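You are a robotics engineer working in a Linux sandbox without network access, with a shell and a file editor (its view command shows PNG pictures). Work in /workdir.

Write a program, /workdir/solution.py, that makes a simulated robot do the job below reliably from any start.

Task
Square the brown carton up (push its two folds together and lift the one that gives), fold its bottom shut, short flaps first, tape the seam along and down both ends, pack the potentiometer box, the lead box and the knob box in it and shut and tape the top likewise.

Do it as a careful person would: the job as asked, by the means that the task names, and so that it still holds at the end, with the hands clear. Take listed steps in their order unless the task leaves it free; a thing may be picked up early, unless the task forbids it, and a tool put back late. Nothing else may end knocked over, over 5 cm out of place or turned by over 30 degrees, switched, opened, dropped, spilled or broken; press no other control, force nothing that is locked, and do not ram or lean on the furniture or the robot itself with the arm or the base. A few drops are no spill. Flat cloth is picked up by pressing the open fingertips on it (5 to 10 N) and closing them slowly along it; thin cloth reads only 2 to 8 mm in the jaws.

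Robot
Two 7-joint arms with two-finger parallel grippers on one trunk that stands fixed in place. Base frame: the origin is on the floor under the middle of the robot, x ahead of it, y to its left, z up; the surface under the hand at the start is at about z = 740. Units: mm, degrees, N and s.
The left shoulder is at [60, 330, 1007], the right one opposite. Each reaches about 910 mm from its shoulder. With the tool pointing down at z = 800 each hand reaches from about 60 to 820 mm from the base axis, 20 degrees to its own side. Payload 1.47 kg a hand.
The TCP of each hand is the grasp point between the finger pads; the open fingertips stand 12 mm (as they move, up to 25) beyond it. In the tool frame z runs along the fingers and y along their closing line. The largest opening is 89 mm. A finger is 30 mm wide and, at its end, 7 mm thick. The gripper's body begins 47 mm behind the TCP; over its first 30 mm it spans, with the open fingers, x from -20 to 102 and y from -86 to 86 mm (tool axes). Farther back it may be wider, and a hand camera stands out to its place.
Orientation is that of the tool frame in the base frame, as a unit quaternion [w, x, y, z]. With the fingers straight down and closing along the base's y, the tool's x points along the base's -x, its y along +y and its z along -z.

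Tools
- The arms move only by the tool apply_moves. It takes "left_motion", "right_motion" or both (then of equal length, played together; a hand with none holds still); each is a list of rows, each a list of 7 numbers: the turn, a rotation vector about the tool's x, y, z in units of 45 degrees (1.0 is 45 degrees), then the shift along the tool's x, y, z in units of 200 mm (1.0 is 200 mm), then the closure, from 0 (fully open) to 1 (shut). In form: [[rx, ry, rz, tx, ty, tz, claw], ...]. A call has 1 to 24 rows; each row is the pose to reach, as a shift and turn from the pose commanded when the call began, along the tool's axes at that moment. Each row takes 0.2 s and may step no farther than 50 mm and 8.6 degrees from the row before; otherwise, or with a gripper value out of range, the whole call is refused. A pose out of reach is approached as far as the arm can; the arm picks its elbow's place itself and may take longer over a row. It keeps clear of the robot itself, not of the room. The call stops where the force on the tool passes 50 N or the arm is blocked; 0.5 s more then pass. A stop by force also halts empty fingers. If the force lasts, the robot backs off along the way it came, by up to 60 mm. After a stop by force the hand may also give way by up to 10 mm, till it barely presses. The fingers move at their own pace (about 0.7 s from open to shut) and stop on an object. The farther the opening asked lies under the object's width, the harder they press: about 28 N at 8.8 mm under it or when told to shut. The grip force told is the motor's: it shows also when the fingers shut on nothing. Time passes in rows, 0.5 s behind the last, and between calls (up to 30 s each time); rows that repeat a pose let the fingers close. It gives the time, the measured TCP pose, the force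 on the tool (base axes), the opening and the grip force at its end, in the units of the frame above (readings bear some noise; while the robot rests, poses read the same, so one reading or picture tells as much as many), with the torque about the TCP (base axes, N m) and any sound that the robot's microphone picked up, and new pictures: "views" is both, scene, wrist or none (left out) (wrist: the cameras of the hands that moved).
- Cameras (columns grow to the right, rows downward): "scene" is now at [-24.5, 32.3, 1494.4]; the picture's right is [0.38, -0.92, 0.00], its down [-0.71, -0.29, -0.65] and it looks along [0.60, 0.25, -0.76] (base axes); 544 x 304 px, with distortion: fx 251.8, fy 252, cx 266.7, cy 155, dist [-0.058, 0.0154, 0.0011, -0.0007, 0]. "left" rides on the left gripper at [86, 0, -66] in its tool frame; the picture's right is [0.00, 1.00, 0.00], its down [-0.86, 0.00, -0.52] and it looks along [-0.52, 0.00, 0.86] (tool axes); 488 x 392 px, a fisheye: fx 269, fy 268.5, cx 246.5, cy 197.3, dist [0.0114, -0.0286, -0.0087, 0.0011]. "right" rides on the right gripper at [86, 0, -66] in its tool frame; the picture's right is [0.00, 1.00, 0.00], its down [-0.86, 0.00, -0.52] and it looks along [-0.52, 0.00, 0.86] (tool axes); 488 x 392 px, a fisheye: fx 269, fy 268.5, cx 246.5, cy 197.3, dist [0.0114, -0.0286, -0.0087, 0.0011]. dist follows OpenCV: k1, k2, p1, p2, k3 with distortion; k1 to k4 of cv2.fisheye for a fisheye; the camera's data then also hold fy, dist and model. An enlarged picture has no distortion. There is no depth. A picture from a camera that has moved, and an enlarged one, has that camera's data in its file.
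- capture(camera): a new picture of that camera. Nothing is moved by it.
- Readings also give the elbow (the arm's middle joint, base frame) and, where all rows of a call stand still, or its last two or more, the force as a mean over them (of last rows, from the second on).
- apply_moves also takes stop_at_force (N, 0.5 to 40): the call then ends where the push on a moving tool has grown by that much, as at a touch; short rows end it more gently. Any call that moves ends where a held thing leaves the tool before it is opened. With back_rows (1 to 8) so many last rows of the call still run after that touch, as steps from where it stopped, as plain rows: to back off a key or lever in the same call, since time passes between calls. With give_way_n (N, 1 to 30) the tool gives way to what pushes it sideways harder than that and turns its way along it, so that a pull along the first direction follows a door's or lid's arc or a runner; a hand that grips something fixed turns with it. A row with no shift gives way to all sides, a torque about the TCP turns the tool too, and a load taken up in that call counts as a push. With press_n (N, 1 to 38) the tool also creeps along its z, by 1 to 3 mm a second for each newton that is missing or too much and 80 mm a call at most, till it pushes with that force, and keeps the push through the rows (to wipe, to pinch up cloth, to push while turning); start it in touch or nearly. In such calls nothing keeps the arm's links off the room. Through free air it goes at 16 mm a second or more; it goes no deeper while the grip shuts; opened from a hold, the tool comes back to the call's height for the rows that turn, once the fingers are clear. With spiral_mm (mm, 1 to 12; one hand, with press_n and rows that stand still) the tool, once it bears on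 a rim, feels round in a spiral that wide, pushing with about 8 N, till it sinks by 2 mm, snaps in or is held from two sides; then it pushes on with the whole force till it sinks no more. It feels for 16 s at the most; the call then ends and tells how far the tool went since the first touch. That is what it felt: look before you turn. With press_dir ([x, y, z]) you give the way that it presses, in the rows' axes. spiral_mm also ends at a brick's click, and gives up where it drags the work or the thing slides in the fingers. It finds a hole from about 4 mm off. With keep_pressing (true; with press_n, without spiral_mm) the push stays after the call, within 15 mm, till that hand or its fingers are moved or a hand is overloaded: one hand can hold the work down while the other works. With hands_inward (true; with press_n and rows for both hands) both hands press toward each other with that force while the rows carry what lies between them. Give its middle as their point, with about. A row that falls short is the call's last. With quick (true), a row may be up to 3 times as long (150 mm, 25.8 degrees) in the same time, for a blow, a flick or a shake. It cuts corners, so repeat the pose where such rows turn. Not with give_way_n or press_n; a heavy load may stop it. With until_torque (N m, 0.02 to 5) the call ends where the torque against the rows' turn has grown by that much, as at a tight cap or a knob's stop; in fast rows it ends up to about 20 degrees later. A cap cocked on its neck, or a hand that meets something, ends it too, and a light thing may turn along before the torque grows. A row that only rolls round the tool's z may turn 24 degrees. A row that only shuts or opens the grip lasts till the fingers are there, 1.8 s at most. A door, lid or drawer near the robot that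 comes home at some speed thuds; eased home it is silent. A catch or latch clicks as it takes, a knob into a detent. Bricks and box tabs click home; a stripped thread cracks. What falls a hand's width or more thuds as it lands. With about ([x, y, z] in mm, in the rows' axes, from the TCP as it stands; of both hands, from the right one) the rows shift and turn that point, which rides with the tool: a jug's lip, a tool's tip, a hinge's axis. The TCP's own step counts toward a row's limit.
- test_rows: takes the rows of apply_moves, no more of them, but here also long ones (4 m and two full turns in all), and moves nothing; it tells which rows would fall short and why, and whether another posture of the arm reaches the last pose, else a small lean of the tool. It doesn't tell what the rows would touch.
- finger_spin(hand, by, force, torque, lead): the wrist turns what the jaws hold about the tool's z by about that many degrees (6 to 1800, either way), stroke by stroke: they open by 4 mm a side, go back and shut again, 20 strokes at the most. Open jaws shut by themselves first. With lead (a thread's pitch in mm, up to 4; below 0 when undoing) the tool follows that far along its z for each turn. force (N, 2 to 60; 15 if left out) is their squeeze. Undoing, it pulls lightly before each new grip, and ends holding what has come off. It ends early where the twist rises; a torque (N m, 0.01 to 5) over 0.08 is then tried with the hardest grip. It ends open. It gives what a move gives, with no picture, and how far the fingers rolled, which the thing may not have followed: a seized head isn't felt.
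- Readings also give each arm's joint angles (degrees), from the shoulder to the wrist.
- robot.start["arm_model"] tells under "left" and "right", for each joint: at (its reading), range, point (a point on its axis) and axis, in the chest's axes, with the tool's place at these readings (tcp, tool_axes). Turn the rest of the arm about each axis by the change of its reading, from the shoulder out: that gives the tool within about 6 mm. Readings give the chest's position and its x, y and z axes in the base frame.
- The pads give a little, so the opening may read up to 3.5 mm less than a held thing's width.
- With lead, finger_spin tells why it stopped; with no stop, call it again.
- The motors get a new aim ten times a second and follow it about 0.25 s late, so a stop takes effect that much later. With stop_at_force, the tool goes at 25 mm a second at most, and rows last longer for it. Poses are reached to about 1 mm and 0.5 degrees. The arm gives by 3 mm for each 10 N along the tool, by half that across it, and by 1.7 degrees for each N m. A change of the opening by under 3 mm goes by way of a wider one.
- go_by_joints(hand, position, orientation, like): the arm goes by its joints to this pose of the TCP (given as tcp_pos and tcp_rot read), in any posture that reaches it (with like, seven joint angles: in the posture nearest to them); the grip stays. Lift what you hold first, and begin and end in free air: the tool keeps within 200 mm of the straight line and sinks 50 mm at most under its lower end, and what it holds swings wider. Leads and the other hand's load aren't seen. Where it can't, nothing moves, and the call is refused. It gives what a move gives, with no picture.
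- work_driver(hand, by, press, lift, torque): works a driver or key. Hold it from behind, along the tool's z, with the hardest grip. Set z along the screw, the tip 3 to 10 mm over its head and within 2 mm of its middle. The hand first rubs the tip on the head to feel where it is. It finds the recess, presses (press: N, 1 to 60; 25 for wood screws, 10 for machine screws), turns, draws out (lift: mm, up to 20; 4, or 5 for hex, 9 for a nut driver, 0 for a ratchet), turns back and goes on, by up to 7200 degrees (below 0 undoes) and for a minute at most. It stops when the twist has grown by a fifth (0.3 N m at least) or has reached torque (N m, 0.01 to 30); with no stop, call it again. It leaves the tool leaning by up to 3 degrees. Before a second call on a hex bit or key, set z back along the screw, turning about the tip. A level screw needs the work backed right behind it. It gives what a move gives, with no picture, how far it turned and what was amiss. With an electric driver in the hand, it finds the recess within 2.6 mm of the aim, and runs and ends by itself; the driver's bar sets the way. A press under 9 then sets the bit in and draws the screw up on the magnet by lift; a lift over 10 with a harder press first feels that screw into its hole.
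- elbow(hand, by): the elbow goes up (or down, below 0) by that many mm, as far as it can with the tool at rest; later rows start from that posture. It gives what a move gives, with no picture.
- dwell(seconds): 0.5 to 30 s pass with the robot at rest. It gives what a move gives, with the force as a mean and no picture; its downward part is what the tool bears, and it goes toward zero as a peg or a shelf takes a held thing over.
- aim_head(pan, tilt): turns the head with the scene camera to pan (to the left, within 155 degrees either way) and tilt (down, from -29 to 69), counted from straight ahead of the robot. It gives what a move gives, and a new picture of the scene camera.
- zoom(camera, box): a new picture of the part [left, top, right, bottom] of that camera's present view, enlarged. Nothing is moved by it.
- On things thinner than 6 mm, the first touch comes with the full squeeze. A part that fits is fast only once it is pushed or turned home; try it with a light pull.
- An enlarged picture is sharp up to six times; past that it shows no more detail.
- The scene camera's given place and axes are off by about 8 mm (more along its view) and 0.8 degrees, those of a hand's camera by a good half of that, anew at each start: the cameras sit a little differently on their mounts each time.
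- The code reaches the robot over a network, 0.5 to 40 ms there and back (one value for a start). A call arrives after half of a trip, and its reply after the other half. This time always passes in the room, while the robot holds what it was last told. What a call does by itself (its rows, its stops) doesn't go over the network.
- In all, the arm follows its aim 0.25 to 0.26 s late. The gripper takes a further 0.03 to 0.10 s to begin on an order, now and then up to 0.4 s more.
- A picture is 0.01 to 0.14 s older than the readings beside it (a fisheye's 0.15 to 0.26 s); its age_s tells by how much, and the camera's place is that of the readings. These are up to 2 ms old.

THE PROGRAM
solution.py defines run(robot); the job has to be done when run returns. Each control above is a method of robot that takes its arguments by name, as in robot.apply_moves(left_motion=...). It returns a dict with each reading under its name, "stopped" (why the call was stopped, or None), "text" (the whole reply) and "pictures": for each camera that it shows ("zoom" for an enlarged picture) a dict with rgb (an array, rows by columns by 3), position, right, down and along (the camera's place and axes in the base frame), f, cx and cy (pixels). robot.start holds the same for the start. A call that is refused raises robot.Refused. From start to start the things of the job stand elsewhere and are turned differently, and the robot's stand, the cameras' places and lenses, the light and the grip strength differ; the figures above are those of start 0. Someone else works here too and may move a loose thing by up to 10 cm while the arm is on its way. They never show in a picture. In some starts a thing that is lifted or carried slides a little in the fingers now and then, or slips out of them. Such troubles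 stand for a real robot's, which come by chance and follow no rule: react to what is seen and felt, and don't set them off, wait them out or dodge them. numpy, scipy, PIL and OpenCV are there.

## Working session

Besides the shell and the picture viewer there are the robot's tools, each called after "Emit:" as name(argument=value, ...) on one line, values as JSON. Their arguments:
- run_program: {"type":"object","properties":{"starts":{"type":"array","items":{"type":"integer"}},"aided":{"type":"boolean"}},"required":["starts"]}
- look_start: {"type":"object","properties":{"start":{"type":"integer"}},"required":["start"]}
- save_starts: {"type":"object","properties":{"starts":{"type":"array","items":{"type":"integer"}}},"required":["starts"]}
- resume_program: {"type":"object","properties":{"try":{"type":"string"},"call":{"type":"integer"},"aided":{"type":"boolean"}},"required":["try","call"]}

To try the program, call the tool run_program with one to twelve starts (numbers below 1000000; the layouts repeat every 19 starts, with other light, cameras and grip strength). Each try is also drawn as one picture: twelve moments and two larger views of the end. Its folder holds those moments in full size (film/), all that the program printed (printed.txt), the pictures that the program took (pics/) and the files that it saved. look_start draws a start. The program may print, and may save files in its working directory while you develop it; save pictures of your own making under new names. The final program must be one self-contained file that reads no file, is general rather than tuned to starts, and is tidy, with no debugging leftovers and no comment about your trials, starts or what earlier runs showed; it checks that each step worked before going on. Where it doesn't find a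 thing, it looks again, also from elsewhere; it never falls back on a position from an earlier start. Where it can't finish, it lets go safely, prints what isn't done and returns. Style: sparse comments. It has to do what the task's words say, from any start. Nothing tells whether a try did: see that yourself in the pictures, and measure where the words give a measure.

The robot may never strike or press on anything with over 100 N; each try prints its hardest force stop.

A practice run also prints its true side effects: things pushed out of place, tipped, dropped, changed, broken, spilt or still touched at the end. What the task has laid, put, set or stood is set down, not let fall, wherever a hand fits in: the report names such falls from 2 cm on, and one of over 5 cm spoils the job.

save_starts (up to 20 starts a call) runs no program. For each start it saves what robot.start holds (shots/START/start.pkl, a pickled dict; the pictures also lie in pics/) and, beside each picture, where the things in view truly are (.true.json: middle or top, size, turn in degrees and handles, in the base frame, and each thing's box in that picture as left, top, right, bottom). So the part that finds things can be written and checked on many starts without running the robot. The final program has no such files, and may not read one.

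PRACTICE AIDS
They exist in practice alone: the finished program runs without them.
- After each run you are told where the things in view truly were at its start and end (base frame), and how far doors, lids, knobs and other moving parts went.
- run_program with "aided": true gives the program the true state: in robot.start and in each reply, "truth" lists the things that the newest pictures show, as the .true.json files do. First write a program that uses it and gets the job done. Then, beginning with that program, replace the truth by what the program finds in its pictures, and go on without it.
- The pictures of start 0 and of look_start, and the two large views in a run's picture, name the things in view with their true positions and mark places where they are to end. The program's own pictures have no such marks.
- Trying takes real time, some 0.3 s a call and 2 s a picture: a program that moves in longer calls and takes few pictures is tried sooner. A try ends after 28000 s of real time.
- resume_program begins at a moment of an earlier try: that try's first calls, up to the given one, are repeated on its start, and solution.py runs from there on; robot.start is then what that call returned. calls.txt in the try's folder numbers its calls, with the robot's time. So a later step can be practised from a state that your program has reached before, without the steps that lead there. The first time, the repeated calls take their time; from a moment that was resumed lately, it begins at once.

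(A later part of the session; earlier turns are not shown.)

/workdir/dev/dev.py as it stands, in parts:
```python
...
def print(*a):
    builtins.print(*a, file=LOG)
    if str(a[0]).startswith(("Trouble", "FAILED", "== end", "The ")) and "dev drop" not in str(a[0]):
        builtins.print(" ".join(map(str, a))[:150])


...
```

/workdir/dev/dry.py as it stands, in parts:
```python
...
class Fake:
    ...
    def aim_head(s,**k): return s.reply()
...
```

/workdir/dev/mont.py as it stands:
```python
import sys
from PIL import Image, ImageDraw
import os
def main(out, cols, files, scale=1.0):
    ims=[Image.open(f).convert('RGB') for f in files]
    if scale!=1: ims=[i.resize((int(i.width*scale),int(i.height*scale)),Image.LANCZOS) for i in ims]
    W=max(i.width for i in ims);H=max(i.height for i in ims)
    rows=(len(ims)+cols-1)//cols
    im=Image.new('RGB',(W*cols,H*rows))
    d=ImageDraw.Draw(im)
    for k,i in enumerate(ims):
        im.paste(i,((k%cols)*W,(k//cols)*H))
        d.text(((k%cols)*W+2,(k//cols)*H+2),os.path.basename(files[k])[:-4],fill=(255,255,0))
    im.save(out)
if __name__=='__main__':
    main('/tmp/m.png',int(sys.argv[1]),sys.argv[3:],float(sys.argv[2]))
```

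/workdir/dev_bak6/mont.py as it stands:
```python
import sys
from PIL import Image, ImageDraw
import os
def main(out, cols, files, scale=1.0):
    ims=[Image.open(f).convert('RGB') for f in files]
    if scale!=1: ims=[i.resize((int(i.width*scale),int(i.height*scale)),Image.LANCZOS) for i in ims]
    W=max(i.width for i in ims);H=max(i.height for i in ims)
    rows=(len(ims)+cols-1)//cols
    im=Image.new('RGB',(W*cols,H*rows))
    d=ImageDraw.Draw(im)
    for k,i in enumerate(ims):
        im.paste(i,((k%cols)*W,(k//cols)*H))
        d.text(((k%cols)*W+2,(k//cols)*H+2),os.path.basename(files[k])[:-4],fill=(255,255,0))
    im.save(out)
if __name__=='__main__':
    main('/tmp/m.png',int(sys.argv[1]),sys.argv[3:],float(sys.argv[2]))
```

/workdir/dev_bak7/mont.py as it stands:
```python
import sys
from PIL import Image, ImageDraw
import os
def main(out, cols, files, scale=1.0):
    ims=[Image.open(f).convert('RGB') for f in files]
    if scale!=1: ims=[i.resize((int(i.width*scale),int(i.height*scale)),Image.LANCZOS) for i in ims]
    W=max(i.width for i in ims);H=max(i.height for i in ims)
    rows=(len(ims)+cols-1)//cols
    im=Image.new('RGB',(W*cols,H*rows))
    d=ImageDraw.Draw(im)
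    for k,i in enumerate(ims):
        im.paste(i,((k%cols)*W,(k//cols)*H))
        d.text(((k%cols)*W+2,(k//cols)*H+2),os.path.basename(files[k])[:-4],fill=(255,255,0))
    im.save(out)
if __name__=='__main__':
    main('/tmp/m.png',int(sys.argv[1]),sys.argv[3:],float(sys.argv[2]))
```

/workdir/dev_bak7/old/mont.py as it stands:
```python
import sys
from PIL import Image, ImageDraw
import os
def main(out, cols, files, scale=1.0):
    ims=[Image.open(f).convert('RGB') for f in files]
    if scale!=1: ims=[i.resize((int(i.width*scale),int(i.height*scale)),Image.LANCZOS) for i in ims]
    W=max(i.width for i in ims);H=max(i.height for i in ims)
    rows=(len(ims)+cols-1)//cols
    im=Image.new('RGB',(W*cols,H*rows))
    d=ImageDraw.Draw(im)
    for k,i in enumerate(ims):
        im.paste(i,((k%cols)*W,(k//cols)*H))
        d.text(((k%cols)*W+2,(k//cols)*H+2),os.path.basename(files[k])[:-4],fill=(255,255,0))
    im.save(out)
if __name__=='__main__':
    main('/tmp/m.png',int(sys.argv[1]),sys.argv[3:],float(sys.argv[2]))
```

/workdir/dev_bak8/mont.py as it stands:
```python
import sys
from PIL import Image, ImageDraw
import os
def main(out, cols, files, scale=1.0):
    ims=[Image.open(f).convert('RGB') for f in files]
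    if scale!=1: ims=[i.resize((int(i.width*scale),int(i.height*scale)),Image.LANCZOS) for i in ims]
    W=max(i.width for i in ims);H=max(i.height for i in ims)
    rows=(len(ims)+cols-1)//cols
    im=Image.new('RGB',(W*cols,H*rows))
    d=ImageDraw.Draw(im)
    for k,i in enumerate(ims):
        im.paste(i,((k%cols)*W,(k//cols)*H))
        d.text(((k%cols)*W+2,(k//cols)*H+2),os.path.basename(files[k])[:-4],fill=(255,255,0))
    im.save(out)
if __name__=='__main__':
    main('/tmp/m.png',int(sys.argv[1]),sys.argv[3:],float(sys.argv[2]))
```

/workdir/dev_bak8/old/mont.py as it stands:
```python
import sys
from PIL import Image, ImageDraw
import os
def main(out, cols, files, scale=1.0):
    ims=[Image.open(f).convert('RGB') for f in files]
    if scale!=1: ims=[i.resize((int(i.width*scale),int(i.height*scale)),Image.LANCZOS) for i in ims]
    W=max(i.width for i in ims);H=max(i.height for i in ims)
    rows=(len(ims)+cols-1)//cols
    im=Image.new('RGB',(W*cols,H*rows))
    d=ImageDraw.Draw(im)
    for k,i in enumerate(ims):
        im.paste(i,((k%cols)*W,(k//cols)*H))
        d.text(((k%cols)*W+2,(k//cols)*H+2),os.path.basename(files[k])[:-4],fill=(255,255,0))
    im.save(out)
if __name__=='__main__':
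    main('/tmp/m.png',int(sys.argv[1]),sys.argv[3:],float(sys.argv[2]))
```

```bash
cd /workdir && cat > solution.py <<'E'
import pickle
def run(robot):
    s = robot.start
    print({k: s[k] for k in s if k.endswith(("tcp_pos", "angles", "elbow", "wrist_force"))}, s.get("stopped"))
    pickle.dump({k: v for k, v in s.items() if k != "pictures"}, open("s.pkl", "wb"))
    for c in ("scene", "left", "right"):
        robot.capture(camera=c)
    robot.aim_head(pan=45, tilt=35)
E
P=runs/075_start410/pics; python3 dev/mont.py 3 0.8 $P/301_zoom.png $P/305_zoom.png $P/315_zoom.png $P/316_scene.png $P/335_scene.png $P/337_zoom.png
```

```text
(no output)
```

Emit:
resume_program(try="075_start410", call=273, aided=true)

```text
start 410: the program ran to its end; ended at 486 s after 4 calls; force stops 0; side effects: carton is still touched; carton back is still touched; carton back top is still touched; carton front top is still touched; picture: runs/076_start410/film.png
truly, at the start (base frame, mm): potentiometer box middle [377.0, 364.0, 760.0], turned 142.0 degrees; brown carton inside top [468.0, 68.0, 818.0], turned -120.0 degrees; lead box middle [531.0, 295.0, 760.0], turned -89.0 degrees; knob box middle [639.0, 256.0, 760.0], turned 141.0 degrees; brown carton left wall middle [524.0, 75.0, 748.0], turned to 2.0 degrees (shut 90.0, open 0.0); brown carton back wall middle [431.0, -84.0, 751.0], turned to 178.0 degrees (shut 90.0, open 0.0); brown carton front bottom flap middle [430.0, 90.0, 742.0], turned to 0.0 degrees (shut 90.0, open 0.0); brown carton left bottom flap middle [451.0, 118.0, 748.0], turned to 0.0 degrees (shut 90.0, open 0.0); brown carton back bottom flap middle [354.0, -40.0, 751.0], turned to 0.0 degrees (shut 90.0, open 0.0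); brown carton front top flap middle [583.0, 0.0, 742.0], turned to 0.0 degrees (shut 90.0, open 0.0); brown carton left top flap middle [597.0, 33.0, 748.0], turned to 0.0 degrees (shut 90.0, open 0.0); brown carton back top flap middle [508.0, -129.0, 751.0], turned to 0.0 degrees (shut 90.0, open 0.0); carton leaflet middle [808.0, -40.0, 873.0], turned -99.0 degrees
truly, at the end (base frame, mm): brown carton middle [494.0, -58.0, 830.0], turned 179.0 degrees; potentiometer box middle [377.0, 364.0, 760.0], turned 142.0 degrees; brown carton inside top [512.0, 19.0, 790.0], turned 179.0 degrees; lead box middle [531.0, 295.0, 760.0], turned -89.0 degrees; knob box middle [639.0, 256.0, 760.0], turned 141.0 degrees; brown carton front top flap middle [460.0, -58.0, 912.0], turned to 0.6 degrees (shut 90.0, open 0.0); brown carton back top flap middle [457.0, 95.0, 912.0], turned to 0.3 degrees (shut 90.0, open 0.0); brown carton back wall middle [492.0, 95.0, 830.0], turned to 91.8 degrees (shut 90.0, open 0.0); brown carton front bottom flap middle [514.0, -20.0, 784.0], turned to 90.4 degrees (shut 90.0, open 0.0); brown carton back bottom flap middle [511.0, 57.0, 783.0], turned to 90.4 degrees (shut 90.0, open 0.0); brown carton left top flap middle [563.0, 17.0, 951.0], turned to 0.0 degrees (shut 90.0, open 0.0); brown carton left wall middle [596.0, 17.0, 873.0], turned to 88.2 degrees (shut 90.0, open 0.0); brown carton left bottom flap middle [578.0, 17.0, 816.0], turned to 92.0 degrees (shut 90.0, open 0.0); brown carton right bottom flap middle [441.0, 21.0, 763.0], turned to 97.0 degrees (shut 90.0, open 0.0); brown carton right top flap middle [357.0, 19.0, 865.0], turned to 0.2 degrees (shut 90.0, open 0.0); brown carton right wall middle [390.0, 20.0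, 787.0], turned to 88.2 degrees (shut 90.0, open 0.0)
truly, parts that move: brown carton left wall turns from 90 (shut) to 0 (open) degrees: 2 at the start, 2 to 135 on the way, 88.2 at the end; brown carton back wall turns from 90 (shut) to 0 (open) degrees: 178 at the start, 45 to 178 on the way, 91.8 at the end; brown carton front bottom flap turns from 90 (shut) to 0 (open) degrees: 0 at the start, 0 to 90.5 on the way, 90.4 at the end; brown carton left bottom flap turns from 90 (shut) to 0 (open) degrees: 0 at the start, 0 to 163 on the way, 92 at the end; brown carton back bottom flap turns from 90 (shut) to 0 (open) degrees: 0 at the start, 0 to 90.7 on the way, 90.4 at the end; brown carton front top flap turns from 90 (shut) to 0 (open) degrees: 0 at the start, -1.6 to 1.1 on the way, 0.6 at the end; brown carton left top flap turns from 90 (shut) to 0 (open) degrees: 0 at the start, 0 to 0 on the way, 0 at the end; brown carton back top flap turns from 90 (shut) to 0 (open) degrees: 0 at the start, 0 to 3.4 on the way, 0.3 at the end
{'left_tcp_pos': [494.9, 119.1, 889.8], 'left_wrist_force': [1.5, 6.0, -0.2], 'left_joint angles': [133.3, -18.2, -114.2, 124.2, 13.1, 47.6, 100.3], 'left_elbow': [174.1, 379.8, 1277.4], 'right_tcp_pos': [495.4, -83.3, 888.9], 'right_wrist_force': [-1.4, -6.7, 1.7], 'right_joint angles': [136.0, -24.6, -111.5, 122.4, 5.2, 44.9, 110.6], 'right_elbow': [194.4, -391.4, 1265.1]} stopped in row 9 (left hand): the arm was blocked (hand on something outside); the commanded pose is now the measured one
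```

```bash
cd /workdir && cp solution_075.py solution.py && wc -l solution.py && ls /tmp/top.png /tmp/far.png /tmp/in.png /tmp/m.png
```

```text
1697 solution.py
/tmp/far.png
/tmp/in.png
/tmp/m.png
/tmp/top.png
```

View /tmp/top.png

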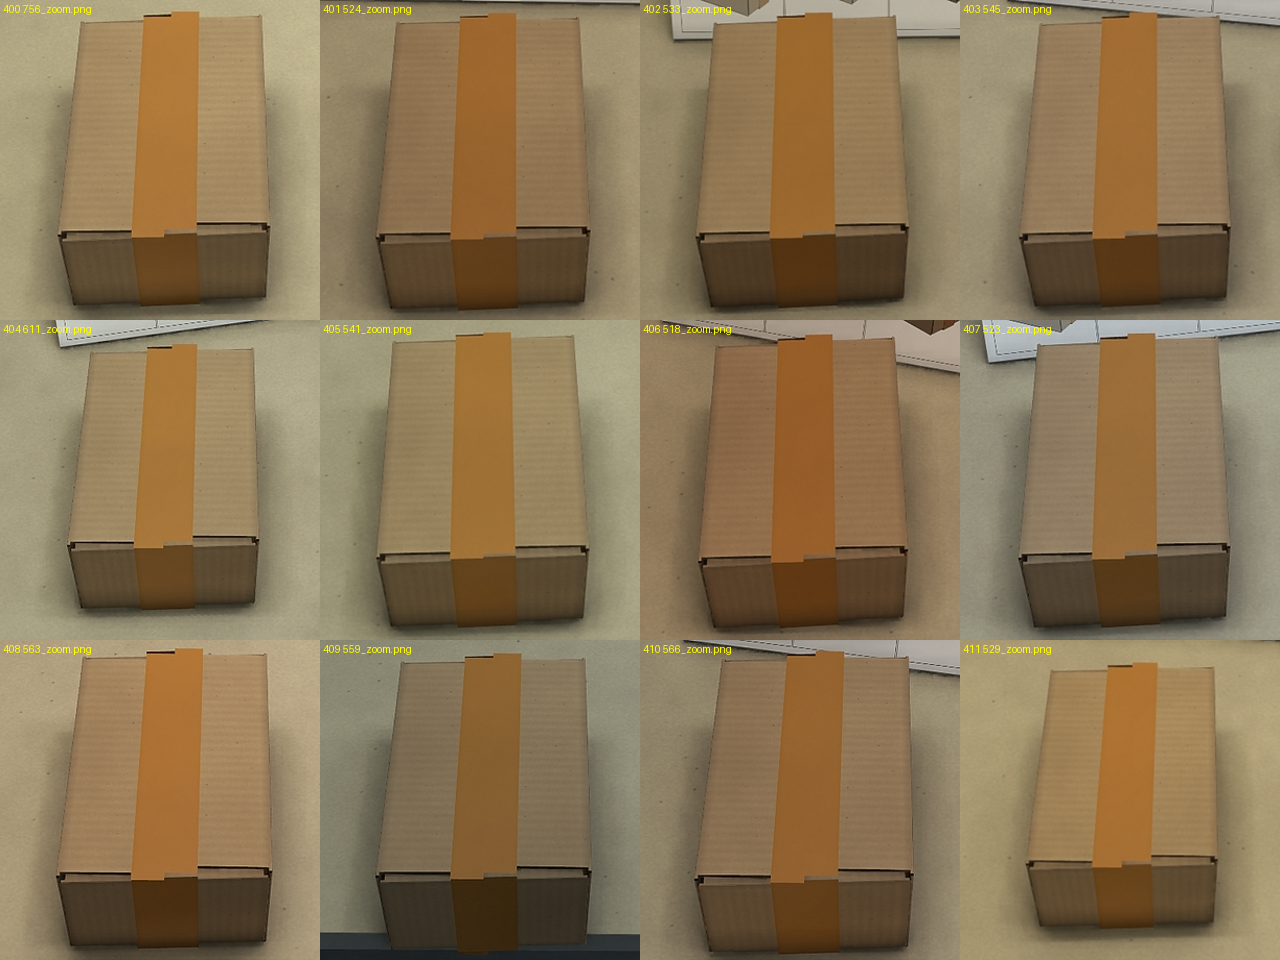

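View /tmp/far.png

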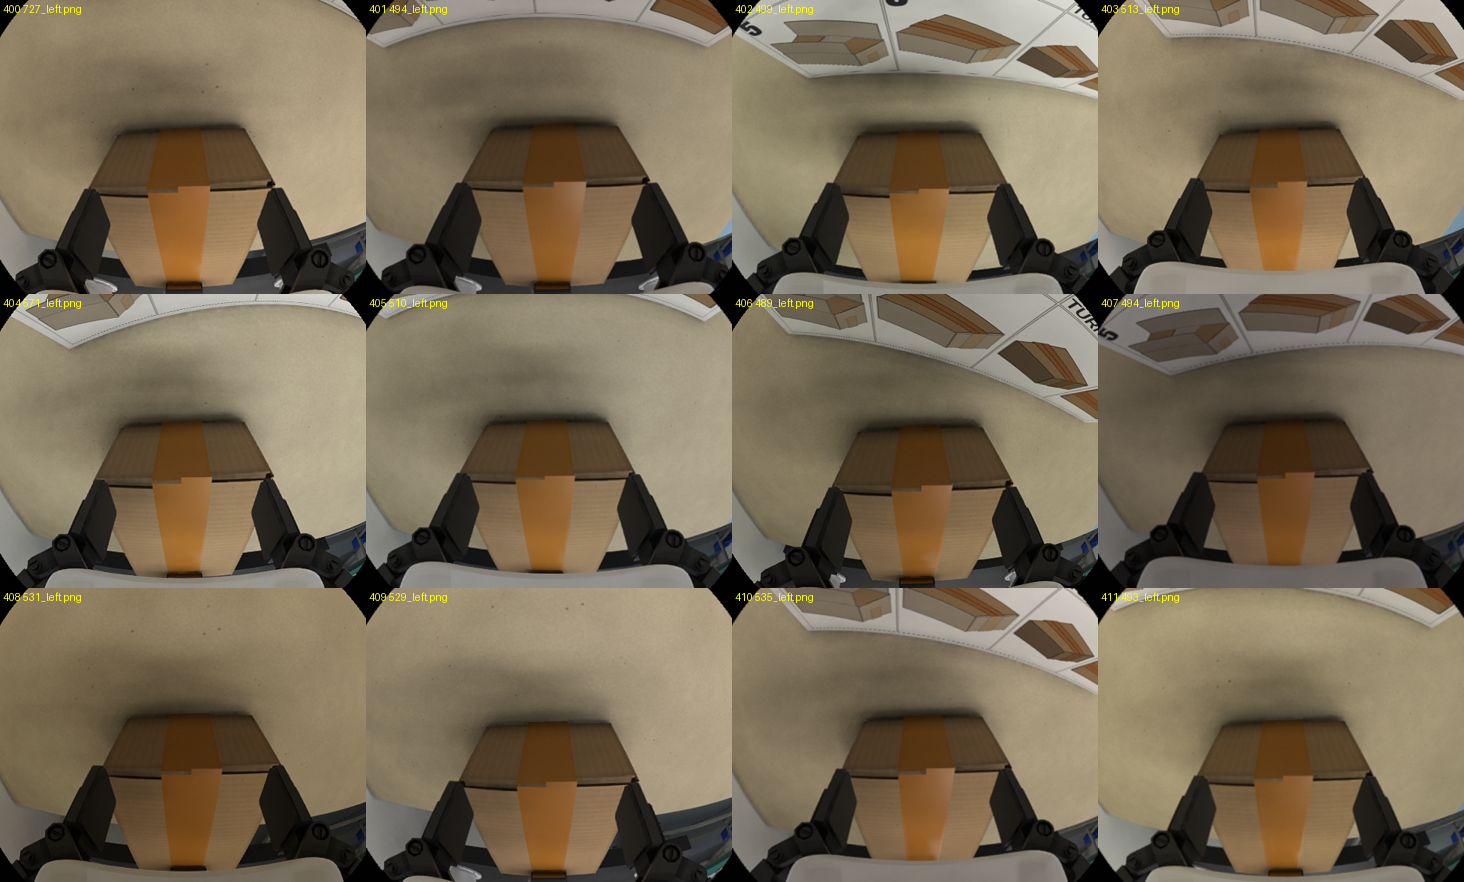

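View /tmp/in.png

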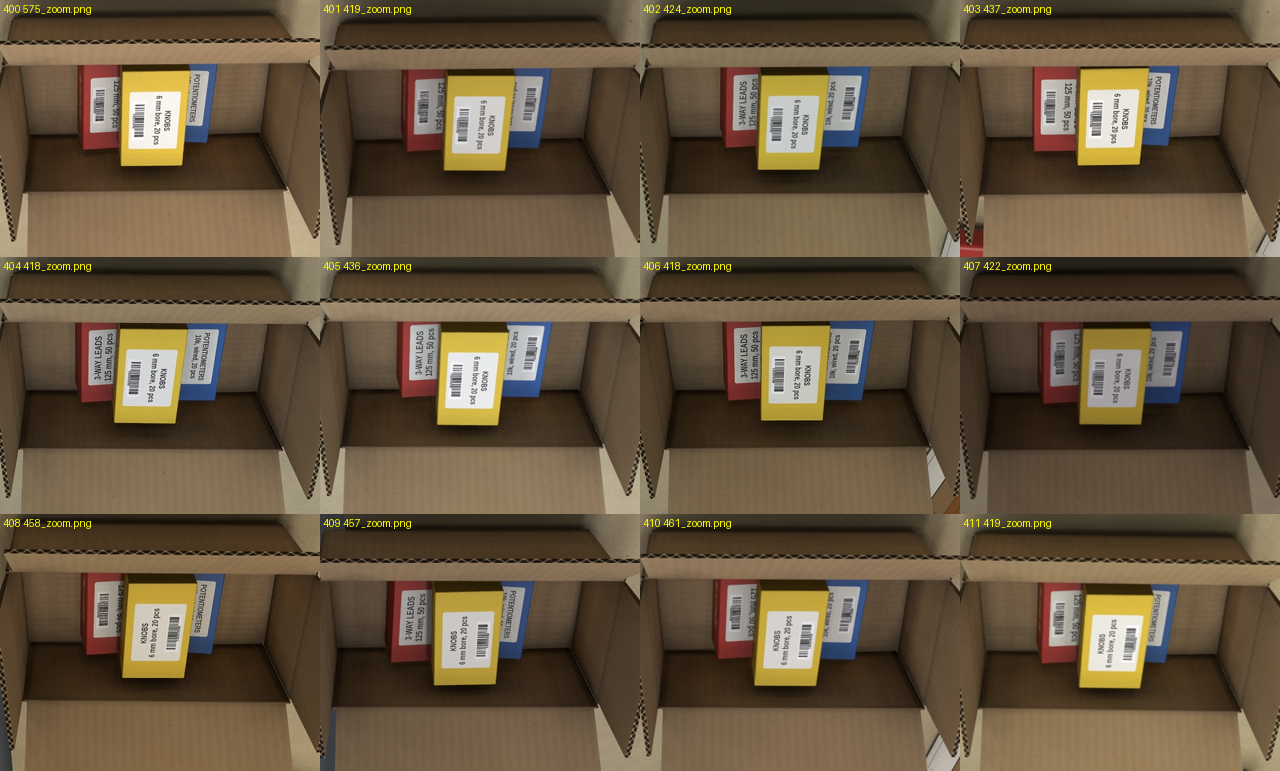

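```bash
cd /workdir; cat /tmp/chk.py; cat /tmp/chk2.py
```

```text
import sys,glob,os,json
sys.path.insert(0,'/workdir/dev')
import numpy as np
from PIL import Image, ImageDraw
run=sys.argv[1]; kind=sys.argv[2]
ds=sorted(glob.glob(f'/workdir/runs/{run}_start*'))
ims=[]
for d in ds:
    z=sorted(glob.glob(d+'/pics/*_zoom.png')); l=sorted(glob.glob(d+'/pics/*_left.png'))
    if kind=='top': f=z[-2]
    if kind=='far': f=l[-1]
    im=Image.open(f).convert('RGB')
    if kind=='top':
        w,h=im.size; im=im.crop((w//2-h//2,0,w//2+h//2,h)).resize((320,320))
    else: im=im.resize((366,294))
    ImageDraw.Draw(im).text((3,3),d[-3:]+' '+os.path.basename(f),fill=(255,255,0)); ims.append(im)
W,H=ims[0].size
o=Image.new('RGB',(W*4,H*((len(ims)+3)//4)))
for k,i in enumerate(ims): o.paste(i,((k%4)*W,(k//4)*H))
o.save(f'/tmp/{kind}.png')
import sys,glob,os,json
import numpy as np
from PIL import Image, ImageDraw
run=sys.argv[1]
ims=[]
for d in sorted(glob.glob(f'/workdir/runs/{run}_start*')):
    best=None
    for f in sorted(glob.glob(d+'/pics/*_zoom.json')):
        j=json.load(open(f)); p=j.get('position') or j.get('pos')
        if p is None: print(j.keys()); sys.exit()
        if p[0]>200 and p[1]>100 and p[2]>1150:
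            im=np.asarray(Image.open(f[:-4]+'png').convert('RGB')).astype(float)+4
            a,b=np.log(im[...,0]/im[...,1]),np.log(im[...,1]/im[...,2])
            h,w=a.shape
            best=f[:-4]+'png' if ((b-2*a>0.5)&(b>0.7))[h//5:-h//5,w//5:-w//5].mean()>0.003 else best
    im=Image.open(best).convert('RGB').resize((320,257))
    ImageDraw.Draw(im).text((3,3),d[-3:]+' '+os.path.basename(best),fill=(255,255,0)); ims.append(im)
W,H=ims[0].size
o=Image.new('RGB',(W*4,H*((len(ims)+3)//4)))
for k,i in enumerate(ims): o.paste(i,((k%4)*W,(k//4)*H))
o.save('/tmp/in.png')
```

View /workdir/runs/075_start400/film.png

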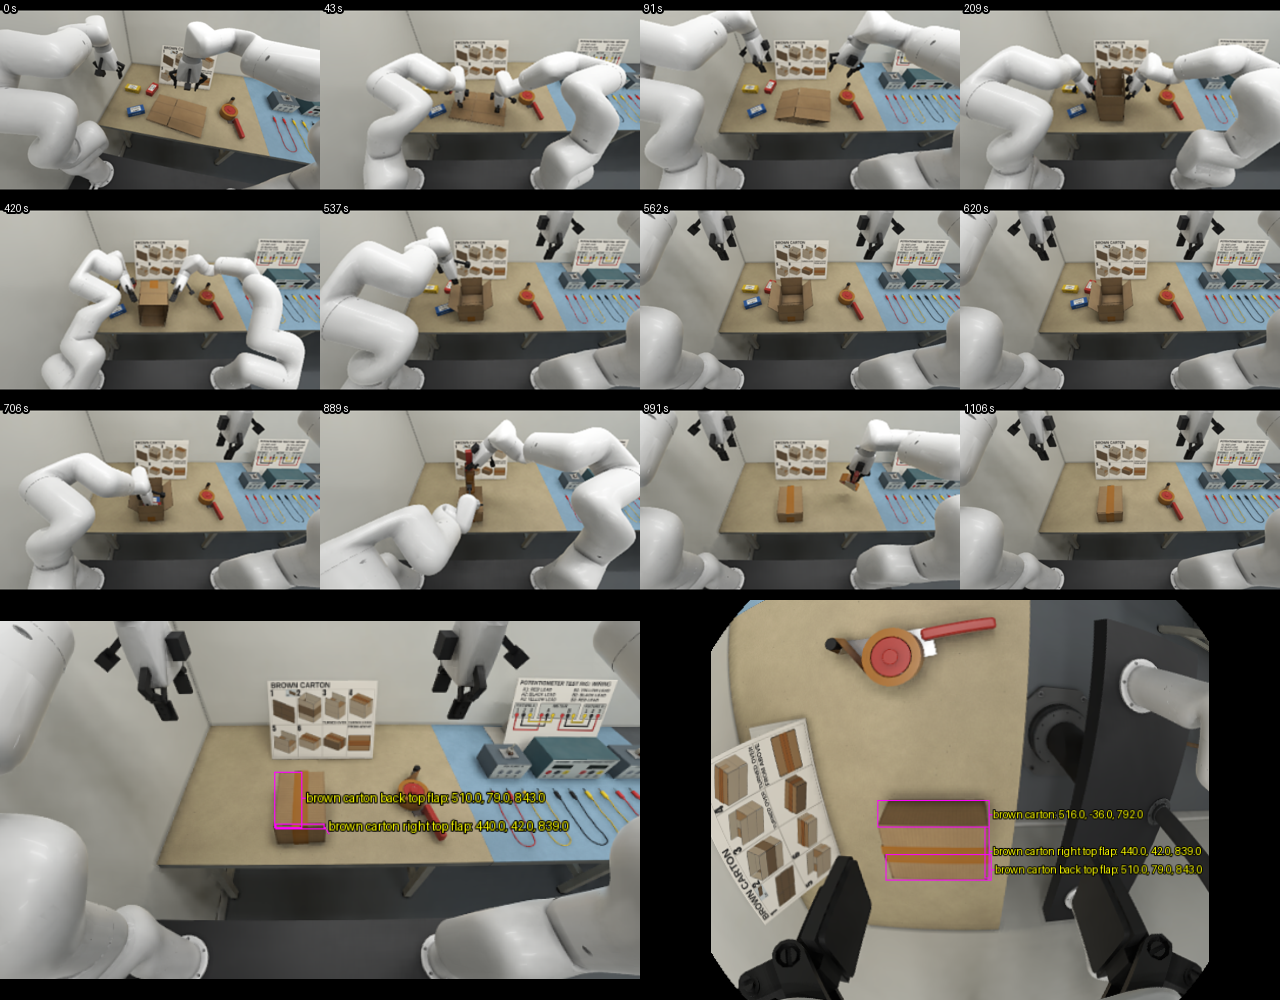

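```bash
cd /workdir; cat runs/075_start400/printed.txt; ls runs/075_start400; grep -n "squeezing" -n solution.py; sed -n '/def play/,/def /p' solution.py | head -90
```

```text
Trouble: a move was stopped: stopped in row 14 (left hand): the held thing left the tool; the commanded pose is now the measured one
Trouble: a move was stopped: stopped in row 13 (left hand): the held thing left the tool; the commanded pose is now the measured one
Trouble: the tape can't be seen all along the seam and down both ends
The carton is packed and taped.
calls.txt
film
film.png
pics
printed.txt
solution.py
160:    def play(self, mm=45.0, deg=8.0, frame=None, holding=False, squeezing=False, **kw):
180:            if why and ("held thing" in why and not holding and freed < 8 or "blocked (hand" in why and squeezing and freed < 2):
1026:        A.move(**both(*[grips(gap, *w) for w in way], grips(gap, at + 10 * Z, Q)), mm=20, squeezing=True)
    def play(self, mm=45.0, deg=8.0, frame=None, holding=False, squeezing=False, **kw):
        """Plays waypoints, given in frame (origin, axes), and tells why they were stopped, if they were."""
        paths = {h: kw.pop(h) for h in HANDS if h in kw}
        if frame is not None:
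            paths = {h: [framed(frame, w) for w in path] for h, path in paths.items()}
        poses = self.steps(paths, mm, deg)
        total, i, freed = len(next(iter(poses.values()))), 0, 0
        while i < total:
            size = math.ceil((total - i) / math.ceil((total - i) / 22))
            reply = self.call("apply_moves", **{h + "_motion": self.rows(h, poses[h][i:i + size]) for h in poses}, **kw)
            why, short = reply["stopped"], re.search(r".*out of reach.*", reply["text"])
            row = re.search(r"row (\d+)", why or "")
            done = int(row.group(1)) - 1 if row else 0 if why else size
            self.trail += [{h: (*self.cmd[h], self.claw[h]) for h in poses}] + [{h: poses[h][k] for h in poses} for k in range(i, i + done - 1)]
            for h in poses:
                p, R, self.claw[h] = poses[h][i + size - 1]
                self.cmd[h] = self.pose(h) if why or short or "press_n" in kw else (p, R)
            if short:
                raise Failed(short.group(0))
            # a finger that comes free of what it pushed is reported like a lost load, a squeeze now and then like a block
            if why and ("held thing" in why and not holding and freed < 8 or "blocked (hand" in why and squeezing and freed < 2):
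                i, freed = i + (done if row else size - 1), freed + 1
                rest = self.steps({h: poses[h][i:] for h in poses}, max(mm, 20), deg)
                poses, total, i = rest, len(next(iter(rest.values()))), 0
            elif why:
                return why
            else:
                i += size
        return None

    def move(self, **kw):
```

```bash
cd /workdir && ls runs/075_start400/pics/*.png | tail -30; grep -n "can't be seen" solution.py; sed -n '/^def taped/,/^def /p' solution.py | head -80
```

```text
runs/075_start400/pics/575_zoom.png
runs/075_start400/pics/576_zoom.png
runs/075_start400/pics/580_zoom.png
runs/075_start400/pics/589_zoom.png
runs/075_start400/pics/590_zoom.png
runs/075_start400/pics/594_zoom.png
runs/075_start400/pics/603_zoom.png
runs/075_start400/pics/604_zoom.png
runs/075_start400/pics/605_zoom.png
runs/075_start400/pics/609_right.png
runs/075_start400/pics/610_zoom.png
runs/075_start400/pics/616_zoom.png
runs/075_start400/pics/619_zoom.png
runs/075_start400/pics/620_left.png
runs/075_start400/pics/621_zoom.png
runs/075_start400/pics/649_left.png
runs/075_start400/pics/680_zoom.png
runs/075_start400/pics/681_zoom.png
runs/075_start400/pics/682_zoom.png
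runs/075_start400/pics/683_zoom.png
runs/075_start400/pics/684_zoom.png
runs/075_start400/pics/687_right.png
runs/075_start400/pics/688_zoom.png
runs/075_start400/pics/689_zoom.png
runs/075_start400/pics/696_zoom.png
runs/075_start400/pics/699_zoom.png
runs/075_start400/pics/727_left.png
runs/075_start400/pics/755_zoom.png
runs/075_start400/pics/756_zoom.png
runs/075_start400/pics/757_zoom.png
827:            raise Failed(f"the {what} can't be seen as expected")
985:        raise Failed("the lying carton can't be seen as expected")
1164:        raise Failed("the tape gun can't be seen")
1434:            raise Failed("the tape can't be seen all along the seam and down both ends")
1511:            raise Failed(f"the {name} can't be seen")
1601:            raise Failed(f"the {name} can't be seen in the carton")
```

View /workdir/runs/076_start410/film.png

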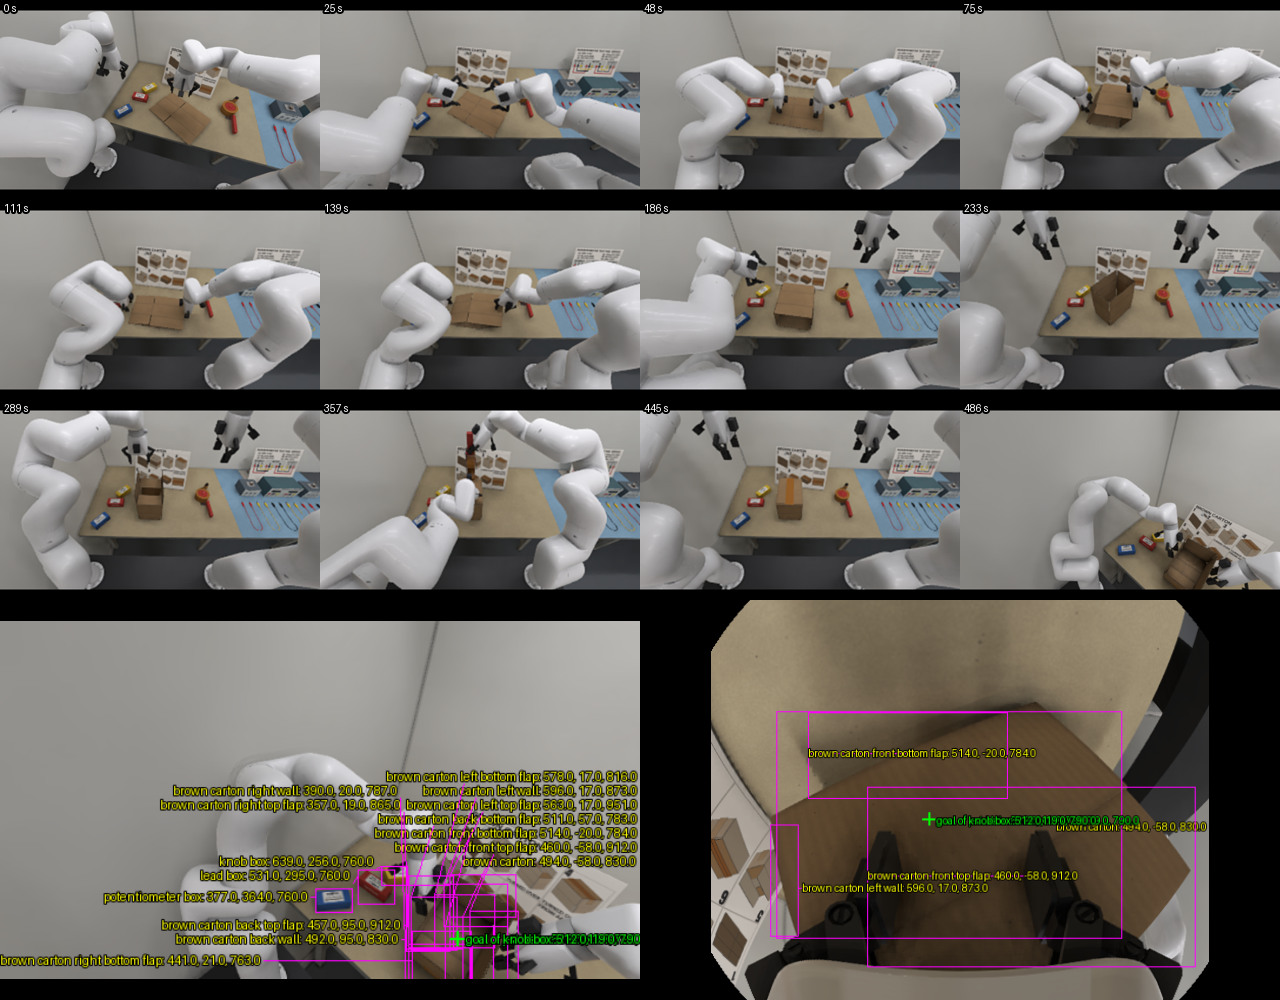

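```bash
cd /workdir && python3 dev/mont.py 3 1 runs/075_start400/pics/649_left.png runs/075_start400/pics/680_zoom.png runs/075_start400/pics/681_zoom.png runs/075_start400/pics/682_zoom.png runs/075_start400/pics/683_zoom.png runs/075_start400/pics/727_left.png; sed -n 1335,1445p solution.py
```

```text
            return turn(Y, v[2]) @ GRIP[0] + GRIP[1] @ [v[0], 0, v[1]], turn(Y, v[2]) @ GRIP[1]

        def solids(v):
            origin, axes = framed(A.pose("right"), held(v))[:2]
            return [s @ axes.T + origin for s in gun_model()]
        pic = E.close_up(solids([0, 0, 0]), 40)
        values, share = fit([colour(pic, "gun")], lambda v: [[project(pic, s) for s in solids(v)]], np.zeros(3), [10, 3, 4], REACHES)
        if share > 0.15:
            # the plate hides the root of the handle, which draws the fit towards the nose
            self.held = held(values - [3.4, 0, 0])

    def put_gun(self):
        A = self.arms
        _, _, (p, R), *way = self.gun_way(self.gun)
        if self.shown is not None:
            A.move(right=way[-1:], mm=30, deg=6, holding=True)
            A.jump("right", *way[-1], self.shown)
            A.move(right=GUN_WAY[::-1], mm=30, deg=6, holding=True)
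        A.hover(right=way[1::-1], mm=30, deg=6, holding=True)
        A.play(right=[(p + 8 * Z, R), (p - 10 * Z, R)], mm=3, stop_at_force=4, holding=True)
        self.release_gun()

    def release_gun(self):
        A = self.arms
        self.held = self.shown = None
        A.sync("right")
        p, R = A.cmd["right"]
        away = np.clip(HIGH - p[2], 40, 110) * Z + 70 * R[:, 2] * [1, 1, 0] * (p[2] < 800)
        A.move(right=[(p, R, closure(60))] * 3 + [(p + 40 * Z + 0.15 * away * [1, 1, 0],), (p + away, R, 0.0)], mm=20)
        A.jump_upright("right", READY["right"], OUTWARD["right"], 15)

    def lay_tape(self):
        """Rolls the tape up the far wall, along the seam and down the near wall."""
        A = self.arms
        if self.astray:
            self.tidy_gun()
        self.straighten(18)
        self.pick_gun()
        lean, upright, rest = leaning(X, -35), tool(-Z, X), self.flaps[2:].min()

        def hold(a, press=0.0):
            return on_tips([-60, 0, 53 + 54 * math.cos(math.radians(a)) - press], lean, min(154 - 108 * math.sin(math.radians(a)), 89))

        def far_end(x, y, z):
            return np.array([x, y, z + tip(89)]), upright, 0.0
        aside = [moved(hold(90), [-15, 0, 40]), moved(hold(90), [-15, 150, 90])]
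        behind = [far_end(75, 170, 150), far_end(137, 120, 110), far_end(137, 0, 90), far_end(96, 0, 70), far_end(96, 0, 48)]
        F = self.approach({"left": [moved(hold(rest), 90 * Z), moved(hold(rest), 30 * Z), hold(90), *aside]}, self.middle)
        A.move(frame=F, left=[moved(hold(rest), 10 * Z), *[hold(a) for a in np.linspace(rest, 90, 6)], hold(90, 5)], mm=8, stop_at_force=25)
        run = TapeRun(self, F)
        try:
            run.come_in()
            run.roll((113.7, TAIL, 0, 3, 88))
            for z in (TAIL, 24, 42):
                run.roll((113.7, z, 0, 5, 88))
            run.roll((113.7, 48.8, 0, 5, 88), (113.7, 48.8, 30, 5, 87), (110, 52.8, 60, 5, 86))
            run.roll((110, 52.8, 90, 6, 85), (105, 52.8, 90, 6, 84))
            for x in (85, 60, 35):
                run.roll((x, 52.8, 90, 7, 82))
            if "rip" not in A.heard:
                raise Failed("no tape comes off the roll")
            self.flaps[:] = 90
            A.move(frame=F, left=aside)
            self.stand_back("left")
            for x, phi in ((10, 74), (-15, 64), (-40, 54), (-65, 46), (-85, 42)):
                run.roll((x, 52.8, 90, 6, phi))
            A.prepare("left", from_above([framed(F, w) for w in behind]))
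            A.hover(frame=F, left=behind[:3])
            begun = self.shows_tape(self.eyes.look("left"), F, [114, 0, 16], [114, 0, 40])
            # held down at its far end, the carton neither tips nor slides as the roller rounds the near edge
            A.hover(frame=F, left=behind[3:4], mm=15)
            for z in range(48, 32, -3):
                A.move(frame=F, left=[far_end(96, 0, z)] * 3, mm=4)
                if A.force("left")[2] > 9:
                    break
            run.offset[0] = min(run.offset[0] + 2, 1)
            run.roll((-100, 52.8, 90, 4.5, 42))
            run.roll((-110, 52.8, 90, 4, 42), (-110, 52.8, 120, 4, 42))
            run.roll((-113.7, 48.8, 150, 4, 42))
            run.roll((-113.7, 48.8, 180, 4, 42), (-113.7, 44, 180, 4, 42))
            for z in (36, 26, 16):
                run.roll((-113.7, z, 180, 4.5, 42))
            self.laid = begun
            run.finish()
        finally:
            run.leave()
        A.back_out("left")
        self.stand_back("left")
        self.put_gun()

    def tape(self):
        if not self.laid:
            self.lay_tape()
        begun, self.laid = self.laid, False
        self.see_standing((1, 1, 10, 10))
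        if self.flaps[2:].min() < 60:
            raise Failed("the tape doesn't hold the flaps down")
        pic, F = self.eyes.close_up(placed(lambda: self.shape, self.carton), 10), frame_at(self.carton, self.middle)
        if not (begun and self.shows_tape(pic, F, [-102, 0, 53], [102, 0, 53]) and self.shows_tape(pic, F, [-114, 0, 16], [-114, 0, 40])):
            raise Failed("the tape can't be seen all along the seam and down both ends")

    def shows_tape(self, pic, frame, start, end):
        """Whether a line on the carton is of a deeper brown than the card on both sides of it."""
        line = np.linspace(start, end, 25)
        tints = [sample(pic["tint"], project(pic, (line + y * Y) @ frame[1].T + frame[0])[None])[0, :, :2].sum(1) for y in (-42, -8, 8, 42)]
        contrast = np.minimum(tints[1] - tints[0], tints[2] - tints[3])
        return np.mean(contrast > 0.25) > 0.85

    def seal(self):
        try:
            self.attempt(self.tape, tries=6)
```

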